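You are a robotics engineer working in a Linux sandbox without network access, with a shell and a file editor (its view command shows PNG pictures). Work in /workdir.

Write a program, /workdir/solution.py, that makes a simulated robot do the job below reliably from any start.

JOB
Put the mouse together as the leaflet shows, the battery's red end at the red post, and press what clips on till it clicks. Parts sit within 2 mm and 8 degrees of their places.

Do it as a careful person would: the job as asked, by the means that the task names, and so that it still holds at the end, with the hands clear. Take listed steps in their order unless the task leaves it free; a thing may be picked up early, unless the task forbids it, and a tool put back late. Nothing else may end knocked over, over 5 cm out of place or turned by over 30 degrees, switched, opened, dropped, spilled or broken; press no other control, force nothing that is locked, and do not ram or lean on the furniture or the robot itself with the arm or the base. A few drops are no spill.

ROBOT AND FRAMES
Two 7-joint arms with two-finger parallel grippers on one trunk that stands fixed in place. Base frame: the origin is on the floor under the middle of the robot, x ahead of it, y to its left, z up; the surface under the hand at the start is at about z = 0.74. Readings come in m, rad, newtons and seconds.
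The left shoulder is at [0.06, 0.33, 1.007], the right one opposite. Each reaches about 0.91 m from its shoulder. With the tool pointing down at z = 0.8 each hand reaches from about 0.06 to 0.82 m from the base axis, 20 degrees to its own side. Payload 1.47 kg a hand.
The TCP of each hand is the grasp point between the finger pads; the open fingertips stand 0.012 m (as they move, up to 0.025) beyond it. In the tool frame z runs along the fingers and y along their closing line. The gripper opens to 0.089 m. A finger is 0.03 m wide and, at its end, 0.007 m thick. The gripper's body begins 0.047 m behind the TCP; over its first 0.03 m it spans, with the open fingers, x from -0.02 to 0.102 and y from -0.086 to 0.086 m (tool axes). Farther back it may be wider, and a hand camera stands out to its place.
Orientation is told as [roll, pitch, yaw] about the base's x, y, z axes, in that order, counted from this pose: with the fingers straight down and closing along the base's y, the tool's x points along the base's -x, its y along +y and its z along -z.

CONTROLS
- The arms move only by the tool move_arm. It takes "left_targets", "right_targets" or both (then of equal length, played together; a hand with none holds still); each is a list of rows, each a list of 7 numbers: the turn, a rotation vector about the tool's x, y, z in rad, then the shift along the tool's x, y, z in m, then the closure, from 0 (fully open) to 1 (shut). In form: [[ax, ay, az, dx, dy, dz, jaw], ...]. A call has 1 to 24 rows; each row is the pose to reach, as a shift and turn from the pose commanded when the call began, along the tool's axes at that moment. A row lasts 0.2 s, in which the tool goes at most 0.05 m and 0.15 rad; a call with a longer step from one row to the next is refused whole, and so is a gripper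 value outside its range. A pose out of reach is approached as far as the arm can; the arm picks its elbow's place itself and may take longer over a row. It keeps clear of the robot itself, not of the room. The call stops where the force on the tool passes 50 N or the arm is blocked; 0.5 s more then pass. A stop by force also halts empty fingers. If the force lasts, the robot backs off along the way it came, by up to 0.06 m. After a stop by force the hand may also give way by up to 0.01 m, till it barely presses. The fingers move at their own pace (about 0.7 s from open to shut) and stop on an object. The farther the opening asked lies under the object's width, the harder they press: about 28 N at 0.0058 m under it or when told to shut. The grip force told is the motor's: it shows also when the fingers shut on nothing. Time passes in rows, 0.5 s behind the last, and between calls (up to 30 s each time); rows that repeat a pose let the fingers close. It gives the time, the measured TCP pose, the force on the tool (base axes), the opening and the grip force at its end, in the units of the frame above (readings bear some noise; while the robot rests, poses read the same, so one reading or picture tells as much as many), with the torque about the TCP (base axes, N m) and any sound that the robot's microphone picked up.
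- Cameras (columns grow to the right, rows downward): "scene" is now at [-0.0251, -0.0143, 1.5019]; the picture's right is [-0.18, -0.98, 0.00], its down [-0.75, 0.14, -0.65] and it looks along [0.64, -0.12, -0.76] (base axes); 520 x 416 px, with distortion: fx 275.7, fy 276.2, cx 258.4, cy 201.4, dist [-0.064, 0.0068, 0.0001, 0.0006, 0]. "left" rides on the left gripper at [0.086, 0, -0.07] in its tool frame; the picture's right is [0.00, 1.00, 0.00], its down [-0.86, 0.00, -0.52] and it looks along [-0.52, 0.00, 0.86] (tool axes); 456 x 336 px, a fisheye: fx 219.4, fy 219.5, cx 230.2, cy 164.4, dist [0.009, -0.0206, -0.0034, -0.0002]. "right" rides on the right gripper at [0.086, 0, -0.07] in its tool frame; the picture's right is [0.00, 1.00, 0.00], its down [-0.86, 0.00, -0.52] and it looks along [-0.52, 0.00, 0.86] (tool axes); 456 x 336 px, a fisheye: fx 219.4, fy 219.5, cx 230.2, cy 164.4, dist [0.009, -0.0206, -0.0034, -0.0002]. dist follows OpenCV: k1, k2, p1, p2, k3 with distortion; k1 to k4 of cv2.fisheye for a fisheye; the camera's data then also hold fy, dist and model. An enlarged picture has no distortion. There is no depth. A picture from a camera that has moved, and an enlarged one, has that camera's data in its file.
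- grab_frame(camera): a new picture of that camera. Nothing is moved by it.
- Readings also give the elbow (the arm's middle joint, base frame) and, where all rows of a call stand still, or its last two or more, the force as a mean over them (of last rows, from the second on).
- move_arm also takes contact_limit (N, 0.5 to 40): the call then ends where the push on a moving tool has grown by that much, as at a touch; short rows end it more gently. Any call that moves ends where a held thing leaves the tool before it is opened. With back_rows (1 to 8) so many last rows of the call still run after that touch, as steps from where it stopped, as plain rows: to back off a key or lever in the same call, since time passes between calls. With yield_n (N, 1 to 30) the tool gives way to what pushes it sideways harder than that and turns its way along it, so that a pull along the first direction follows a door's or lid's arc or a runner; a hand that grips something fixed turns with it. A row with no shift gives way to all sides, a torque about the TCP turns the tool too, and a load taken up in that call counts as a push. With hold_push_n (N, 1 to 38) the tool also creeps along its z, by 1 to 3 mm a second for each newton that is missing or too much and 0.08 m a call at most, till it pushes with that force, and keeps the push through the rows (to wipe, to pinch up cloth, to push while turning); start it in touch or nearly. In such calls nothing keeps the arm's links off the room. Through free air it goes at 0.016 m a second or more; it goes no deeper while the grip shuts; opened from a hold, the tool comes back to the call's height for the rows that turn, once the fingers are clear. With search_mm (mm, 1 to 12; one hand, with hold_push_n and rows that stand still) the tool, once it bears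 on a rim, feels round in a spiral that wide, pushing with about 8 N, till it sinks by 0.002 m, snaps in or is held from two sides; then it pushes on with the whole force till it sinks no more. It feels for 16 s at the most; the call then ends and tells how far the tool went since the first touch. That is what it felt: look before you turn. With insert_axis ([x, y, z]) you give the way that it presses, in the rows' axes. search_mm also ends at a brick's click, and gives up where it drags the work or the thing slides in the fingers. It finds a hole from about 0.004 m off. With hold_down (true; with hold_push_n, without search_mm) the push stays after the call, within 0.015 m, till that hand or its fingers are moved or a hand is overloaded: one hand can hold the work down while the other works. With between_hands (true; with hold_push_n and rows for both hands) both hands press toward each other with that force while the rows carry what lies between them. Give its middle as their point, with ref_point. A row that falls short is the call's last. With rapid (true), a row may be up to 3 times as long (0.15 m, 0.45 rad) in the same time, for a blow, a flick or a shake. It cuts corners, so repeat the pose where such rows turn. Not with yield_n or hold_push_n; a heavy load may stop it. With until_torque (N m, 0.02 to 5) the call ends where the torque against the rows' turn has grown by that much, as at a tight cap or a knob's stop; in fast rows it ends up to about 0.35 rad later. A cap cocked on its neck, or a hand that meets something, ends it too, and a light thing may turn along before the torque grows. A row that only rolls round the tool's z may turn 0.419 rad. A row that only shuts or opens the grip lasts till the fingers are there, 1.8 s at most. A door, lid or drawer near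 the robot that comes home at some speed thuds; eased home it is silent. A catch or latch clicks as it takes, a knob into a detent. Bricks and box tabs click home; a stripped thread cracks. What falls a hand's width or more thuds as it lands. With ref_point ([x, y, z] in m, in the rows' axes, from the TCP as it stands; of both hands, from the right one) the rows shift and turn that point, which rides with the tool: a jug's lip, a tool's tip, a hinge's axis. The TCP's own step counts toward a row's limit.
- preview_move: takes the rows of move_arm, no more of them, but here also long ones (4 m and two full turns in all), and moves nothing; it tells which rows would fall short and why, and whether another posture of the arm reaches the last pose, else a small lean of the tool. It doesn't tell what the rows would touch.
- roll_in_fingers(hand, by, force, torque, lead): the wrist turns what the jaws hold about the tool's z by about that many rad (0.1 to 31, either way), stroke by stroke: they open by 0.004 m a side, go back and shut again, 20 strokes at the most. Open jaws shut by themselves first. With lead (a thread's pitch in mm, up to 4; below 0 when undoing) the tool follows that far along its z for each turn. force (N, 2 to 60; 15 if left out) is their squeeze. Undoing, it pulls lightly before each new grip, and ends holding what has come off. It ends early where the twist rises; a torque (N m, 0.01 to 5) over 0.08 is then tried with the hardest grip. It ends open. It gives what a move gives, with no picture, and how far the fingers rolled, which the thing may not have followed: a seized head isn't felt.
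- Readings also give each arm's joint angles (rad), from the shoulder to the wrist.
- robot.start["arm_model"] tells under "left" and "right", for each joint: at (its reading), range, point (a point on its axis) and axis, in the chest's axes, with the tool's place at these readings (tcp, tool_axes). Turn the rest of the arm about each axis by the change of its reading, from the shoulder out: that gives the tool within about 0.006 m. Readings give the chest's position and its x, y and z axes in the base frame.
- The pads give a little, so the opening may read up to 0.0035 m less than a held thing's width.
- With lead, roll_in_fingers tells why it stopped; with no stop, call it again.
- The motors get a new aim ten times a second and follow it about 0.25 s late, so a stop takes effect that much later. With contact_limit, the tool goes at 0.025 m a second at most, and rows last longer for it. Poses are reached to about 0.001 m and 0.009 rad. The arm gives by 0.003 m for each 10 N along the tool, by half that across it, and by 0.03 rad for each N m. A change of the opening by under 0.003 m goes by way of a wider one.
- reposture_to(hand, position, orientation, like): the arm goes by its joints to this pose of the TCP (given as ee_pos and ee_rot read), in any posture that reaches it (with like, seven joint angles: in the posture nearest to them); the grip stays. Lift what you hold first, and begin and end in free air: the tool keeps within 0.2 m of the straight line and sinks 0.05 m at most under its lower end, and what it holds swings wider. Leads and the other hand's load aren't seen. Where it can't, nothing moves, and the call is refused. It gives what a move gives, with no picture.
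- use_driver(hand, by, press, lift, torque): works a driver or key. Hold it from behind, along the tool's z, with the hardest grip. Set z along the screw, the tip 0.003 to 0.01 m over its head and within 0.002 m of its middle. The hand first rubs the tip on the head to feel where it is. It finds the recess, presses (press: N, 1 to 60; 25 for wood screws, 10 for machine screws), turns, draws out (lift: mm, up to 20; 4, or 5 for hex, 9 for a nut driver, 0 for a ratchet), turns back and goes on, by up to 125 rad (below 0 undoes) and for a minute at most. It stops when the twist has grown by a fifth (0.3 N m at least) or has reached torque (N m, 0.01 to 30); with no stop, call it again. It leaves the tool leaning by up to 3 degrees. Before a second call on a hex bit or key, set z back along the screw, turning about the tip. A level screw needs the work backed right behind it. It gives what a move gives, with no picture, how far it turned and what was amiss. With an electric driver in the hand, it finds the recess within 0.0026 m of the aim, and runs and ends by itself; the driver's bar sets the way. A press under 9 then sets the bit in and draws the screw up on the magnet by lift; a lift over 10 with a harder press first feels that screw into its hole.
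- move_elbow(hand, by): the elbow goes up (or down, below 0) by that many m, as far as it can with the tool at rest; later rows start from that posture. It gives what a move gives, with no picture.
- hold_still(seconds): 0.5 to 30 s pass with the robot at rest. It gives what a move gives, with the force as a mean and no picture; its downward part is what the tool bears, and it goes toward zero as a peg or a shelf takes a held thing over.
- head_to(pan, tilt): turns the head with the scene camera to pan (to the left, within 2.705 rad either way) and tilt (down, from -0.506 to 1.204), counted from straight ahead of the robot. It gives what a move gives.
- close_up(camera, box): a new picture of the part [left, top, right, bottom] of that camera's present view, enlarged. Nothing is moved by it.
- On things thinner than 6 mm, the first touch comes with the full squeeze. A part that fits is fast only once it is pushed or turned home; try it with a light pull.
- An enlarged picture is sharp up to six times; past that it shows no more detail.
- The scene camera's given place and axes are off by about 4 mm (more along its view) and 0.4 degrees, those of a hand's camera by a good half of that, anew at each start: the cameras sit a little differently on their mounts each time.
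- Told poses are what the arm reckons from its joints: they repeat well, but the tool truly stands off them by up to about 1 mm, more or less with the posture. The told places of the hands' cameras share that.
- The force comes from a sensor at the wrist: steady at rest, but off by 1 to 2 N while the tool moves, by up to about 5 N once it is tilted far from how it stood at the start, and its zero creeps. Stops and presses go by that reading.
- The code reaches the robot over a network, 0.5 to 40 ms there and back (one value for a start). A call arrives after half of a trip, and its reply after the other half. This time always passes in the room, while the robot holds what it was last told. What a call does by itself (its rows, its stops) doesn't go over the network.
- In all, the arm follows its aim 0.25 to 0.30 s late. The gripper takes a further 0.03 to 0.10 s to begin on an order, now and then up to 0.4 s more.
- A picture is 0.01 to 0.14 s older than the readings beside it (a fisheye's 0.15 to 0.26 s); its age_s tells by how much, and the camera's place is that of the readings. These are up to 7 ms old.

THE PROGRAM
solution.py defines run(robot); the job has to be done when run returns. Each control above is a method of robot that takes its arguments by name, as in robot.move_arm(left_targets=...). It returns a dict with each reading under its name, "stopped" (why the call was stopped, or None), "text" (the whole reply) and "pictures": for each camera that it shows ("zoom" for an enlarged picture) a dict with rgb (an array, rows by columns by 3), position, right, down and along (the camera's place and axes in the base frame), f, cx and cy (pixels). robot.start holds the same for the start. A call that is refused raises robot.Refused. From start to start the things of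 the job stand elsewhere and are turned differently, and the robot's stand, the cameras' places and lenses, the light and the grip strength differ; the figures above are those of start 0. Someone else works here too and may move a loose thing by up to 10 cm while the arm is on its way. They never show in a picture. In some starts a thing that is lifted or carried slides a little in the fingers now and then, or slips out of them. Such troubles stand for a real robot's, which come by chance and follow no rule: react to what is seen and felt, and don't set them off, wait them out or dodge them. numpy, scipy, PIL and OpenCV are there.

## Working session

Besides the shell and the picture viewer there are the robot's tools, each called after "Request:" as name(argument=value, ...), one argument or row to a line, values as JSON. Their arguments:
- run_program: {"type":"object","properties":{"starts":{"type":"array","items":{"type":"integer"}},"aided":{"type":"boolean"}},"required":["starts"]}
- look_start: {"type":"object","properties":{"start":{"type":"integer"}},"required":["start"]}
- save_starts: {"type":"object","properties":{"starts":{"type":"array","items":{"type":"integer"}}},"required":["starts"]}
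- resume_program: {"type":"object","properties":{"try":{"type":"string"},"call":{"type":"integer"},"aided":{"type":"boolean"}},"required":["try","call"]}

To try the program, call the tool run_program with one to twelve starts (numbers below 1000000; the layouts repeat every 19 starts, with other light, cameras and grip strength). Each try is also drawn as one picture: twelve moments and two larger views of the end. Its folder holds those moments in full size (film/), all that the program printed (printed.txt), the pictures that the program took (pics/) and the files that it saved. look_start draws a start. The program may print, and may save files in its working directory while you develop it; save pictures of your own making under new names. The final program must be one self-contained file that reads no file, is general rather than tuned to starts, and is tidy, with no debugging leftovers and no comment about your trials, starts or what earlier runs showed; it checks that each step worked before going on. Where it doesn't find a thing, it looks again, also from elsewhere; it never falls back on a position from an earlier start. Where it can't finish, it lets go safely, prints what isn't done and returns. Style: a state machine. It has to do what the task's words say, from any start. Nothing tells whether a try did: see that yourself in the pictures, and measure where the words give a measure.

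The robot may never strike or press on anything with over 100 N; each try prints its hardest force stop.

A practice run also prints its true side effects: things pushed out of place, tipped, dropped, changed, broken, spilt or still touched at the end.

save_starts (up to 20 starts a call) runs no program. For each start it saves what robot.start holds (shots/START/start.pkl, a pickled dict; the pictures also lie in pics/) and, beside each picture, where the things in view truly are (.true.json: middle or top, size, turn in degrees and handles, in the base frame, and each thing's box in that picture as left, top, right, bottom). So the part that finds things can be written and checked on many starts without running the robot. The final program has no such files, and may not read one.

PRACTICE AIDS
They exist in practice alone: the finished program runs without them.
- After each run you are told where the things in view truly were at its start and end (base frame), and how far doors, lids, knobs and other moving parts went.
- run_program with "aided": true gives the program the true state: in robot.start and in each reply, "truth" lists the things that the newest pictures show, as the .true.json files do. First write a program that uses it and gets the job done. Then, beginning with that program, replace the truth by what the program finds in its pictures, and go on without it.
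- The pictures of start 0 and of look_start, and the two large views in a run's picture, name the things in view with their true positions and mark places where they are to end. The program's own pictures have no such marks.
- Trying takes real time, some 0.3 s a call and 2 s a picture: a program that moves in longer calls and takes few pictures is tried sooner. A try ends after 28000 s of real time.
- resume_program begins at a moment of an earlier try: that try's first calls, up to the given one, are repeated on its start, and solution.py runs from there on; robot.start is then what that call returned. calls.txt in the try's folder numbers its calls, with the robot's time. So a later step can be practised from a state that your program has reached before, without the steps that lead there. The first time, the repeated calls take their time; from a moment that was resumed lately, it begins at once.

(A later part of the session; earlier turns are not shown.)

```bash
cd /workdir && wc -l src/*.py dev/*.py
```

```text
   252 src/a_geometry.py
   212 src/b_models.py
   232 src/c_arm.py
   296 src/d_vision.py
   252 src/e_world.py
   297 src/f_looking.py
   222 src/g_planner.py
   148 src/h_hands.py
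   183 src/i_job.py
     9 dev/an7.py
    21 dev/an_furn.py
    12 dev/canvas.py
    12 dev/e1.py
    21 dev/e10.py
    29 dev/e11.py
    13 dev/e12.py
    15 dev/e13.py
    24 dev/e14.py
    20 dev/e2.py
    19 dev/e3.py
    17 dev/e4.py
    14 dev/e5.py
    22 dev/e6.py
    17 dev/e7.py
    35 dev/e8.py
    27 dev/e9.py
    26 dev/fit_base.py
    31 dev/fit_cover.py
    32 dev/fit_misc.py
    42 dev/fit_parts.py
    58 dev/fit_shell.py
    17 dev/fit_station.py
    32 dev/fit_station2.py
   219 dev/geom_old.py
    30 dev/lib.py
    14 dev/lm.py
    13 dev/mont.py
    11 dev/ov.py
    14 dev/rect.py
    15 dev/t0.py
     8 dev/t1.py
    25 dev/t2.py
    11 dev/t3.py
    15 dev/t4.py
    40 dev/t5.py
    16 dev/t6.py
    27 dev/t7.py
    97 dev/vis0.py
   132 dev/wrap.py
   118 dev/xlib.py
  3464 total
```

```bash
cd /workdir && cat src/a_geometry.py src/b_models.py
```

```text
"""Assembles the wireless mouse of the leaflet with two arms.

Every part is found with the hand cameras by fitting its shape to the edges of
several enlarged pictures.  A planner picks a grip that clears the neighbours
both where the part lies and where it belongs; a part that lies the wrong way up
or out of reach is set down and taken again first.  A state machine runs the
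steps, and each step is checked before the next begins.

Lengths are in millimetres, except in the calls to the robot.
"""
import collections
import functools
import itertools

import cv2
import numpy as np
from scipy.interpolate import CubicSpline
from scipy.ndimage import minimum_filter1d
from scipy.spatial import ConvexHull, cKDTree
from scipy.spatial.transform import Rotation

# ---------------------------------------------------------------- geometry

DEG = np.pi / 180
EX, EY, EZ = np.eye(3)


def unit(v):
    v = np.asarray(v, float)
    return v / np.maximum(np.linalg.norm(v, axis=-1, keepdims=True), 1e-12)


def wrap(angle):
    return (angle + np.pi) % (2 * np.pi) - np.pi


def rot(vector):
    return cv2.Rodrigues(np.asarray(vector, float))[0]


def rotvec(matrix):
    return Rotation.from_matrix(matrix[:3, :3]).as_rotvec()


def angle_of(matrix):
    return np.arccos(np.clip((np.trace(matrix[:3, :3]) - 1) / 2, -1, 1))


def frame(rotation=None, origin=(0, 0, 0)):
    pose = np.eye(4)
    if rotation is not None:
        pose[:3, :3] = rotation
    pose[:3, 3] = origin
    return pose


def shift(x=0., y=0., z=0.):
    return frame(None, (x, y, z))


def turn(axis, angle):
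    return frame(rot(np.asarray(axis, float) * angle))


def inverse(pose):
    return frame(pose[:3, :3].T, -pose[:3, :3].T @ pose[:3, 3])


def apply(pose, points):
    return np.asarray(points, float) @ pose[:3, :3].T + pose[:3, 3]


def moved(pose, by):
    return shift(*by) @ pose


def twisted(pose, vector, about):
    """The pose turned by a rotation vector about a point."""
    about = np.asarray(about, float)
    return shift(*about) @ frame(rot(vector)) @ shift(*-about) @ pose


def blend(a, b, share):
    return frame(rot(share * rotvec(b @ inverse(a))) @ a[:3, :3], a[:3, 3] + share * (b[:3, 3] - a[:3, 3]))


def turn_between(a, b):
    """The shortest rotation vector that takes direction a to direction b."""
    a, b = unit(a), unit(b)
    axis = np.cross(a, b)
    if np.linalg.norm(axis) < 1e-9 and a @ b < 0:
        axis = np.cross(a, EX if abs(a[0]) < 0.9 else EY)
    return unit(axis) * np.arccos(np.clip(a @ b, -1, 1))


def all_round(count):
    """Directions spread evenly over the sphere."""
    k = np.arange(count) + 0.5
    z = 1 - 2 * k / count
    return np.c_[np.sqrt(1 - z * z) * np.cos(2.39996 * k), np.sqrt(1 - z * z) * np.sin(2.39996 * k), z]


# ---------------------------------------------------------------- meshes

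UNSEEN = -1  # paint of faces whose edges are not to be looked for
NO_RIM = -1


def ring(outline, z):
    return np.c_[outline, np.full(len(outline), z)]


def circle(radius, x=0., y=0., count=32):
    a = np.arange(count) * 2 * np.pi / count
    return np.c_[x + radius * np.cos(a), y + radius * np.sin(a)]


def oblong(half_x, half_y, x=0., y=0., corner=0.):
    signs = np.array([[1, 1], [-1, 1], [-1, -1], [1, -1]])
    if not corner:
        return signs * [half_x, half_y] + [x, y]
    arcs = [(k + np.linspace(0, 1, 5)) * np.pi / 2 for k in range(4)]
    return np.vstack([s * [half_x - corner, half_y - corner] + corner * np.c_[np.cos(a), np.sin(a)]
                      for s, a in zip(signs, arcs)]) + [x, y]


def loft(rings, paints=0, caps=None, pose=None):
    """A closed surface through rings of equal point count: (points, triangles, paint of each triangle)."""
    n, bands = len(rings[0]), len(rings) - 1
    paints = np.broadcast_to(paints if np.ndim(paints) == 2 else np.reshape(paints, (-1, 1)), (bands, n))
    caps = (paints[0, 0], paints[-1, 0]) if caps is None else caps
    i = np.arange(n)
    j = (i + 1) % n
    triangles, paint = [], []
    for k in range(bands):
        a, b = k * n, (k + 1) * n
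        triangles += [np.c_[a + i, a + j, b + j], np.c_[a + i, b + j, b + i]]
        paint += 2 * list(paints[k])
    m = np.arange(1, n // 2 + 1)
    cap = np.vstack([np.c_[m - 1, m, n - m], np.c_[m, n - m - 1, n - m]])
    cap = cap[(cap[:, 0] < cap[:, 1]) & (cap[:, 1] < cap[:, 2])]
    triangles += [cap[:, ::-1], cap + bands * n]
    paint += [caps[0]] * len(cap) + [caps[1]] * len(cap)
    points, triangles = np.vstack(rings), np.vstack(triangles)
    if pose is not None:
        points = apply(pose, points)
    if np.linalg.det(points[triangles]).sum() < 0:
        triangles = triangles[:, ::-1]
    return points, triangles, np.array(paint)


def prism(outline, low, high, paint=0, pose=None):
    return loft([ring(outline, low), ring(outline, high)], paint, pose=pose)


def block(x0, x1, y0, y1, z0, z1, paint=0):
    return prism(oblong(abs(x1 - x0) / 2, abs(y1 - y0) / 2, (x0 + x1) / 2, (y0 + y1) / 2), z0, z1, paint)


def spread_along(ends, lengths, spacing):
    """Evenly spaced points on a chain of segments, with the segment that each lies on."""
    reach = np.cumsum(lengths)
    at = np.arange(spacing / 2, reach[-1], spacing)
    k = np.searchsorted(reach, at)
    return k, ends[k, 1] + ((reach[k] - at) / lengths[k])[:, None] * (ends[k, 0] - ends[k, 1])


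class Mesh:
    """Closed surfaces, and loops drawn on them, with the edges that a picture may show."""

    def __init__(self, surfaces, loops=()):
        points, triangles, paints, count = [], [], [], 0
        for p, t, paint in surfaces:
            points.append(p)
            triangles.append(t + count)
            paints.append(paint)
            count += len(p)
        self.triangles, self.paint = np.vstack(triangles), np.concatenate(paints)
        ends = self.triangles[:, [0, 1, 1, 2, 2, 0]].reshape(-1, 2)
        order = np.argsort(ends.min(1) * count + ends.max(1), kind='stable')
        edges, sides = ends[order[::2]], order.reshape(-1, 2) // 3
        drawn = []
        for loop in loops:
            i = count + np.arange(len(loop))
            drawn.append(np.c_[i, np.roll(i, -1)])
            points.append(loop)
            count += len(loop)
        self.points = np.vstack(points).astype(float)
        a, b, c = self.points[self.triangles].transpose(1, 0, 2)
        self.normals = unit(np.cross(b - a, c - a))
        keep = (self.paint[sides] != UNSEEN).all(1)
        self.edges, self.sides = edges[keep], sides[keep]
        bend = (self.normals[self.sides[:, 0]] * self.normals[self.sides[:, 1]]).sum(1)
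        self.crease = (bend < np.cos(35 * DEG)) | (self.paint[self.sides[:, 0]] != self.paint[self.sides[:, 1]])
        self.drawn = np.vstack(drawn) if drawn else np.zeros((0, 2), int)
        self.centre = (self.points.min(0) + self.points.max(0)) / 2
        self.radius = np.linalg.norm(self.points - self.centre, axis=1).max()
        self.hull = self.points[ConvexHull(self.points).vertices]
        self.sketches = {}

    def facing(self, eye):
        return ((eye - self.points[self.triangles[:, 0]]) * self.normals).sum(1) > 0

    def hides(self, points, eye, slack=0.4):
        """Which points lie behind the mesh as seen from the eye (all in the mesh's frame)."""
        hidden = np.zeros(len(points), bool)
        if not len(points):
            return hidden
        axes = rot(turn_between(EZ, points.mean(0) - eye))
        faces, rays = ((self.points - eye) @ axes)[self.triangles[self.facing(eye)]], (points - eye) @ axes
        flat, x, y = faces[..., :2] / np.maximum(faces[..., 2:], 1e-3), *(rays[:, :2] / np.maximum(rays[:, 2:], 1e-3)).T[..., None]
        unbounded = 1e9 * (faces[..., 2].min(1, keepdims=True) < 1)
        low, high = flat.min(1) - unbounded, flat.max(1) + unbounded
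        i, f = np.nonzero((x >= low[:, 0]) & (x <= high[:, 0]) & (y >= low[:, 1]) & (y <= high[:, 1]))
        planes = np.cross(faces[:, [2, 0, 1]], faces[:, [1, 2, 0]])
        parts = (planes[f] * rays[i, None]).sum(2)
        volumes = (planes[:, 0] * faces[:, 0]).sum(1)
        hidden[i[(parts > 0).all(1) & (volumes[f] < parts.sum(1) * (1 - slack / np.abs(rays[i, 2])))]] = True
        return hidden

    def outline(self, eye, spacing):
        """Evenly spread points on the edges seen from the eye, their directions, and for a rim the paint within it."""
        front = self.facing(eye)[self.sides]
        rim = front[:, 0] != front[:, 1]
        shown = rim | (self.crease & front[:, 0])
        ends = np.where(front[:, :1], self.edges, self.edges[:, ::-1])
        ends = self.points[np.vstack([ends[shown], self.drawn])]
        paint = np.where(rim, self.paint[np.where(front[:, 0], *self.sides.T)], NO_RIM)
        paint = np.r_[paint[shown], np.full(len(self.drawn), NO_RIM)]
        length = np.linalg.norm(unit(ends[:, 1] - eye) - unit(ends[:, 0] - eye), axis=1)
        k, points = spread_along(ends, length, spacing)
        seen = ~self.hides(points, eye)
        return points[seen], unit(ends[k, 1] - ends[k, 0])[seen], paint[k][seen]

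    def sketch(self, eye):
        """A rough outline, remembered for each direction of view."""
        key = tuple(np.round(unit(eye - self.centre) * 6).astype(int))
        if key not in self.sketches:
            direction = unit(np.add(key, (0.02, 0.03, 0.01)))
            self.sketches[key] = self.outline(self.centre + 20 * self.radius * direction, 1 / 200)
        return self.sketches[key]

    def cloud(self, spacing=1.):
        """Points on the surface, so far apart, and close together along its creases."""
        a, b, c = self.points[self.triangles].transpose(1, 0, 2)
        area = np.cumsum(np.linalg.norm(np.cross(b - a, c - a), axis=1) / 2)
        k = np.searchsorted(area, np.arange(0.5, area[-1], spacing ** 2))
        u, v = (np.arange(len(k))[:, None] * [0.7548777, 0.5698403] % 1).T
        u, v = np.where(u + v > 1, [1 - u, 1 - v], [u, v])[..., None]
        ends = self.points[self.edges[self.crease]]
        creases = spread_along(ends, np.linalg.norm(ends[:, 1] - ends[:, 0], axis=1), min(0.6 * spacing, 1.5))[1]
        return np.vstack([a[k] + u * (b - a)[k] + v * (c - a)[k], creases])


# ---------------------------------------------------------------- the parts

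# A paint is a range of log(red / green), log(blue / green) and log(brightness against the mat).
PAINTS = {
    'pink': ((0.50, 0.95), (0.03, 0.35), (-1.0, 0.8)),
    'red': ((0.80, 1.60), (-0.45, 0.00), (-0.8, 0.8)),
    'blue': ((-0.90, -0.25), (0.40, 1.00), (-0.9, 0.7)),
    'yellow': ((0.12, 0.35), (-1.90, -1.00), (-0.6, 0.8)),
    'brass': ((-0.08, 0.35), (-1.40, -0.50), (-0.8, 0.8)),
    'green': ((-0.90, -0.48), (-0.60, -0.32), (-0.7, 0.3)),
    'grey': ((-0.05, 0.04), (-0.01, 0.07), (-0.7, 0.3)),
    'white': ((-0.06, 0.05), (-0.18, 0.01), (-0.35, 0.8)),
    'black': ((-0.12, 0.10), (-0.16, 0.12), (-3.0, -0.9)),
}
UPRIGHT = [(0, 0, -1)]
ON_EDGE = turn(EX, 90 * DEG)

# A way to set a part down: the side that is down when it is let go and when it has come to rest, and the cost.  So that
# a finger can reach below the part, it may be set at the rim of the mat, with one of its ledges outward, a margin inside.
Laying = collections.namedtuple('Laying', 'down rest cost ledges margin', defaults=(0., (), 1.5))
STANDING = Laying(-EZ, -EZ, ledges=(EX, EY))


class Kind:
    """A sort of thing: its shape and paints, where fingers can pinch it and which sides it rests on."""

    def __init__(self, name, surfaces, loops=(), bulk=(), paints=(), pinches=(), downs=UPRIGHT, axis=EZ, folds=1,
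                 flip=None, marks=(), layings=(STANDING,), spacing=1.):
        self.name, self.surfaces, self.mesh, self.pinches = name, surfaces, Mesh(surfaces, loops), pinches
        self.paints, self.marks, self.layings = paints, marks, layings
        self.cloud = Mesh([*surfaces, *bulk]).cloud(spacing)
        self.sparse = self.cloud[np.unique(np.round(self.cloud * 5 / self.mesh.radius), axis=0, return_index=True)[1]]
        self.sparse = np.vstack([self.sparse, self.mesh.hull])
        self.walls = ConvexHull(self.sparse).equations
        self.downs, self.axis, self.round = unit(downs), axis, folds > 2
        self.symmetries = [turn(axis, 2 * np.pi * k / folds) for k in range(folds)]
        if flip is not None:
            self.symmetries += [pose @ turn(flip, np.pi) for pose in self.symmetries]

    def folds_about(self, down):
        """How often the thing looks the same in a full turn about the vertical while this side is down."""
        return sum(np.linalg.norm(same[:3, :3] @ down - down) < 0.01 for same in self.symmetries)

    def nearest(self, pose, to):
        """The pose that looks the same as this one and is turned least from the other."""
        if self.round:
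            pose = min((pose @ same for same in self.symmetries), key=lambda p: angle_of(inverse(to) @ p))
            return frame(rot(turn_between(to[:3, :3] @ self.axis, pose[:3, :3] @ self.axis)) @ to[:3, :3], pose[:3, 3])
        return min((pose @ same for same in self.symmetries), key=lambda p: angle_of(inverse(to) @ p))

    def levelled(self, pose):
        """The pose of a round part, rolled so that its first pinch is level."""
        axis = pose[:3, :3] @ self.axis
        if not self.round or abs(axis[2]) > 0.99:
            return pose
        across, level = pose[:3, :3] @ next(a for a, _ in self.pinches if a @ self.axis == 0), np.cross(axis, EZ)
        return pose @ turn(self.axis, np.arctan2(np.cross(across, level) @ axis, across @ level))

    def apart(self, pose, other):
        """Distance between the middles and angle between the attitudes of two poses."""
        pose = self.nearest(pose, other)
        middles = apply(pose, self.mesh.centre), apply(other, self.mesh.centre)
        return np.linalg.norm(middles[0] - middles[1]), angle_of(inverse(other) @ pose)

    def alike(self, pose, other):
        distance, angle = self.apart(pose, other)
        return distance < 0.3 * self.mesh.radius and angle < 20 * DEG

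    def depth(self, points):
        """How deep points, given in the thing's frame, lie inside its hull."""
        return -(points @ self.walls[:, :3].T + self.walls[:, 3]).max(1)


def pinch(axis, x, y, z):
    """The two faces of a box across an axis, as points; a single number stands for plus and minus that."""
    spans = [span if np.ndim(span) else (-span, span) for span in (x, y, z)]
    lines = [np.linspace(low, high, 1 + int(min(np.ceil(high - low), 12))) for low, high in spans]
    return axis, [np.array(list(itertools.product(*[[spans[k][end]] if axis[k] else lines[k] for k in range(3)])))
                  for end in (0, 1)]


def turned(profile, paints=0, x=0., y=0., count=24, pose=None):
    return loft([ring(circle(radius, x, y, count), z) for radius, z in profile], paints, pose=pose)


def rounded(half_x, half_y, corner, profile):
    return loft([ring(oblong(half_x - inset, half_y - inset, corner=corner - inset / 2), z) for inset, z in profile])


def arc(a, b, power, start, end, count):
    angles = np.linspace(start, end, count)
    rays = np.c_[np.cos(angles), np.sin(angles)]
    return rays * [a, b] * (np.abs(rays) ** power).sum(1, keepdims=True) ** (-1 / power)


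def pocket(shape):
    return loft([ring(shape(grown), z) for grown, z in ((1.3, 3.5), (1.3, 9), (1, 9), (0.73, 9), (0, 8.27), (0, 4))],
                [UNSEEN, UNSEEN, 0, 0, 0], caps=(UNSEEN, 0))


def fork(x, y, paint=0):
    prong = np.array([[5, 11.5], [5, 16.3], [3.16, 16.3], [1.83, 14.2], [1.83, 11.5]])
    return [block(x - 5, x + 5, y - 1.53, y + 1.53, 0, 11.5, paint)] + [
        prism(prong * [side, 1] + [x, 0], -y - 1.53, -y + 1.53, paint, ON_EDGE) for side in (1, -1)]


def make_base():
    plate, sole = (arc(a, b, 2.78, 0, 2 * np.pi, 65)[:-1] for a, b in ((56.2, 25.2), (59.9, 29)))
    nose = np.array([[51, 17], [51, 19.3], [55, 17], [58, 12.8], [60, 4], [57, 4]])
    surfaces = [block(4.1, 6.6, -4, 4, 9, 15.9), block(-49.25, -47.2, -4, 4, 9, 14.35),
                prism(nose, -7.2, 7.2, UNSEEN, ON_EDGE), prism(sole, 0, 3.4, UNSEEN),
                pocket(lambda e: oblong(25.6 + e, 7.4 + e, -21.5)), pocket(lambda e: oblong(6.26 + e, 8.26 + e, 17)),
                pocket(lambda e: oblong(6.26 + e, 2.5 + e, -29, 14))]
    for side in (1, -1):
        surfaces += [block(-25, 25, side * 29.56, side * 37.4, 0, 3.35), block(side * 60.6, side * 68.43, -11, 11, 0, 3.35),
                     turned([(2.2, 9), (2.2, 17.95), (1.2, 19.1)], 0, 14.5, side * 15, 16),
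                     pocket(lambda e: circle(6.26 + e, -5, side * 17))]
    bulk = [prism(plate, 4, 9), prism(sole, 0, 4), prism(nose, -7.2, 7.2, pose=ON_EDGE)]
    return Kind('base', surfaces, [ring(plate, 9)], bulk)


def make_circuit_board():
    surfaces = [prism(np.array([[-21, -21], [7, -21], [21, -14], [21, 14], [7, 21], [-21, 21]]), 0, 1.55)]
    loops = [ring(oblong(4, 5.45, -12.1), 1.55)]
    for side in (1, -1):
        surfaces += fork(10, side * 5.3, 1) + [loft([
            ring(oblong(6.63 + grown, 3.12 + grown, 3.95, side * 13.03), z)
            for grown, z in ((1.55, 1.55), (1.55, 4.6), (0.82, 4.6), (0, 3.78), (0, 1.56))], 1)]
        loops.append(ring(circle(2.5, -14.6, side * 15, 24), 1.55))
    return Kind('circuit board', surfaces, loops, paints=['green'], downs=UPRIGHT + [(-0.5, 0, 1)],
                pinches=[pinch(EY, (5, 15), 6.83, (2, 13)), pinch(EY, (-21, 7), 21, (0, 1.55))])


def make_cover(colour, side):
    share = np.linspace(0, 1, 13)
    stations = 8.55 + 49.4 * np.sin(share * 0.45 * np.pi) / np.sin(0.45 * np.pi)
    sizes = CubicSpline(np.linspace(0, 1, 5), [(29, 31.8), (28.06, 27.2), (25.07, 21.53), (19.63, 15.78), (12.76, 9.4)])
    rings = []
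    for x, size in zip(stations, sizes(share)):
        walls = [arc(a, b, 2.62, 0, np.arctan2((1 - (7.65 / a) ** 2.62) ** (1 / 2.62), 7.65 / a), 10)
                 for a, b in (size, size - 1.88)]
        rings.append(np.c_[np.full(20, x), np.vstack([walls[0], walls[1][::-1]])] * [1, side, 1])
    tube = turned([(2.35, 7.2), (2.35, 6.7), (3.62, 6.7), (3.62, 25)], 1, 14.5, side * 15, 16)
    rear, nose = rings[0][:10], rings[-1]
    aslant = [(rot(EZ * -side * yaw * DEG) @ EX, [rear[side * rear[:, 1] > least], nose]) for yaw, least in ((4, 25), (18, 27.5))]
    on_side, on_tube, on_back, toppling = unit(np.array(
        [(-0.07, -0.986, -0.154), (-0.141, -0.428, -0.893), (0.23, 0.77, 0.6), (0, -0.7, 0.7)]) * [1, side, 1])
    return Kind(f'{colour} cover', [loft(rings, [[0] * 10 + [1] * 9 + [0]]), tube], paints=[colour, 'black'],
                pinches=[(EX, [rings[0], nose]), *aslant], downs=[on_side, on_tube, on_back],
                layings=[Laying(on_side, on_side), Laying(on_tube, on_tube, 0., [-EX], -1.8), Laying(toppling, on_side, 3.)])


def make_palm_shell():
    rings = []
    for x in 8.4 - 68.26 * np.sin(np.linspace(0, np.pi / 2, 14)):
        u = x / 60
        a = 29.08 * (1 - abs(u) ** 2.71) ** (1 / 2.71)
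        b = (32.86 - 6.31 * u - 0.57 * u * u) * (1 - abs(u) ** 2.16) ** (1 / 2.16)
        walls = arc(a, b, 2.62, 0, np.pi, 21), arc(max(a - 1.9, 1), max(b - 1.9, 0.5), 2.62, np.pi, 0, 21)
        rings.append(np.c_[np.full(42, x), np.vstack(walls)])
    return Kind('palm shell', [loft(rings, [[0] * 21 + [1] * 20 + [0]])], paints=['pink', 'black'],
                pinches=[pinch(EY, (-18, 8), 29, (0, 8))],
                downs=UPRIGHT + [(-0.1, 0, 1), (1, 0, 0)])


ALL_SIDES = UPRIGHT + [EX, EY, EZ]
BASE = make_base()
RECEIVER = Kind('receiver', [block(-6, 6, -2.1, 2.1, 0, 9.9, 1),
                             rounded(7, 3.05, 1.1, [(0.8, 9.9), (0, 10.7), (0, 16.2), (0.8, 17)])],
                paints=['blue'], downs=UPRIGHT + [(1, 0, -0.09), (0, 1, -0.09), EZ], folds=2,
                pinches=[pinch(EY, 6, 3.05, (10.7, 16.2)), pinch(EX, 7, 2, (10.7, 16.2)), pinch(EZ, 6, 2.1, (0, 17))])
BATTERY = Kind('battery', [turned([(6.95, -24.75), (6.95, 12.2), (6.95, 23.3), (2.5, 23.3), (2.5, 24.75)], [0, 1, 2, 2],
                                  pose=turn(EY, 90 * DEG))],
               paints=['black', 'red'], axis=EX, folds=12, pinches=[pinch(EY, (-24, 23), 6.95, 0), pinch(EX, 24.75, 1.5, 1.5)])
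WEIGHT = Kind('weight', [turned([(5.3, -8.5), (6, -7.8), (6, 7.8), (5.3, 8.5)])], paints=['brass'],
              downs=UPRIGHT + [EY], folds=12, flip=EX, pinches=[pinch(EX, 6, 0, 7.8), pinch(EZ, 3.5, 3.5, 8.5)])
LENS = Kind('lens', [block(-6, 6, -8, 8, 0, 4.1), block(-3.4, 3.4, -4.95, 4.95, 4.1, 13.4)], paints=['yellow'],
            downs=UPRIGHT + [(1, 0, 0.28), (0, 1, 0.33), EZ], folds=2,
            pinches=[pinch(EY, 3.4, 4.95, (4.1, 13.4)), pinch(EX, 3.4, 4.95, (4.1, 13.4)),
                     pinch(EY, 6, 8, (0, 4.1)), pinch(EX, 6, 8, (0, 4.1)), pinch(EZ, 3.4, 4.95, (0, 13.4))])
CIRCUIT_BOARD = make_circuit_board()
SWITCH = Kind('microswitch', [block(-6.35, 6.35, -2.85, 2.85, 0, 9), block(-1.3, 1.3, -0.7, 0.7, 9, 9.5)],
              paints=['red'], marks=[((0, 0, 9.3), (0, 0, 1), 'white')], downs=ALL_SIDES, folds=2,
              pinches=[pinch(axis, 6.35, 2.85, (0, 9)) for axis in (EX, EY, EZ)])
WHEEL = Kind('scroll wheel', [turned([(9.35, -3.3), (10, -2.7), (10, 2.7), (9.35, 3.3)], count=36, pose=ON_EDGE),
                              turned([(1.5, -6.9), (1.5, 6.9)], count=12, pose=ON_EDGE)],
             paints=['grey'], downs=UPRIGHT + [(0, 1, -0.45)], axis=EY, folds=12, flip=EZ,
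             pinches=[(EY, [apply(ON_EDGE, ring(circle(9.3), z)) for z in (3.3, -3.3)]), pinch(EX, 10, 2.7, 0)])
BUTTON = Kind('speed button', [rounded(6.55, 7.25, 2.1, [(0, 0), (0, 7.2), (0.4, 7.6), (0, 8), (0, 23.05), (1.05, 24.1)])],
              [ring(oblong(4.4, 5.9), 0)], paints=['white'], downs=ALL_SIDES, folds=2,
              pinches=[pinch(EY, 4.5, 7.25, (0, 23)), pinch(EX, 6.55, 5.2, (0, 23)), pinch(EZ, 5, 6, (0, 24.1))])
PINK_COVER, GREY_COVER, PALM_SHELL = make_cover('pink', 1), make_cover('grey', -1), make_palm_shell()

# The project board carries the base in its middle, with the nose along x, and a few stands.
MAT = (-300, 300, -175, 115)
MAT_HEIGHT, BASKET_HEIGHT, SHIRT_HEIGHT = 11., 49., 82.
BASKETS = [(-616, -319, -206, 36), (319, 616, -206, 36)]
LEAFLET_WIDTH, LEAFLET_LENGTH, LEAFLET_SLOPE = 422., 302., 62 * DEG
PROJECT_BOARD = Kind('project board', [block(*MAT, -MAT_HEIGHT, 0)], spacing=100)
LEAFLET = Mesh([block(-LEAFLET_WIDTH / 2, LEAFLET_WIDTH / 2, 0, LEAFLET_LENGTH, -5, 0)])
LEAFLET_LEAN = shift(z=2.4 - MAT_HEIGHT) @ turn(EX, LEAFLET_SLOPE)
STAND_PIN = Kind('stand pin', [turned([(3.9, 0), (3.9, 6.6), (2.1, 6.6), (2.1, 11.9), (1.1, 13)], count=16)], folds=12)
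RAIL = Kind('rail', [block(-2, 2, -17, 17, 0, 8)])
BAR = Kind('bar', [block(-14, 14, -1.3, 1.3, 0, 3)])
STANDS = [(STAND_PIN, shift(194.6, 45)), (STAND_PIN, shift(194.6, -5)), (RAIL, shift(-142, -95)), (RAIL, shift(-118, -95)),
          (BAR, shift(-212, 74.7)), (BAR, shift(-212, 57.3)), (Kind('holder', [block(-14.8, 14.8, -9, 9, 0, 5)]), shift(-125, 70)),
          (Kind('wheel stand', fork(0, 5.3) + fork(0, -5.3)), shift(125, 65))]
ON_STANDS = {CIRCUIT_BOARD: shift(-130, -95, 8), WHEEL: shift(125, 65, 13)}
STATION = Mesh([block(*MAT, -MAT_HEIGHT, 0)] + [(apply(pose, points), triangles, paint) for kind, pose in [(BASE, shift())] + STANDS
                                               for points, triangles, paint in kind.surfaces])
```

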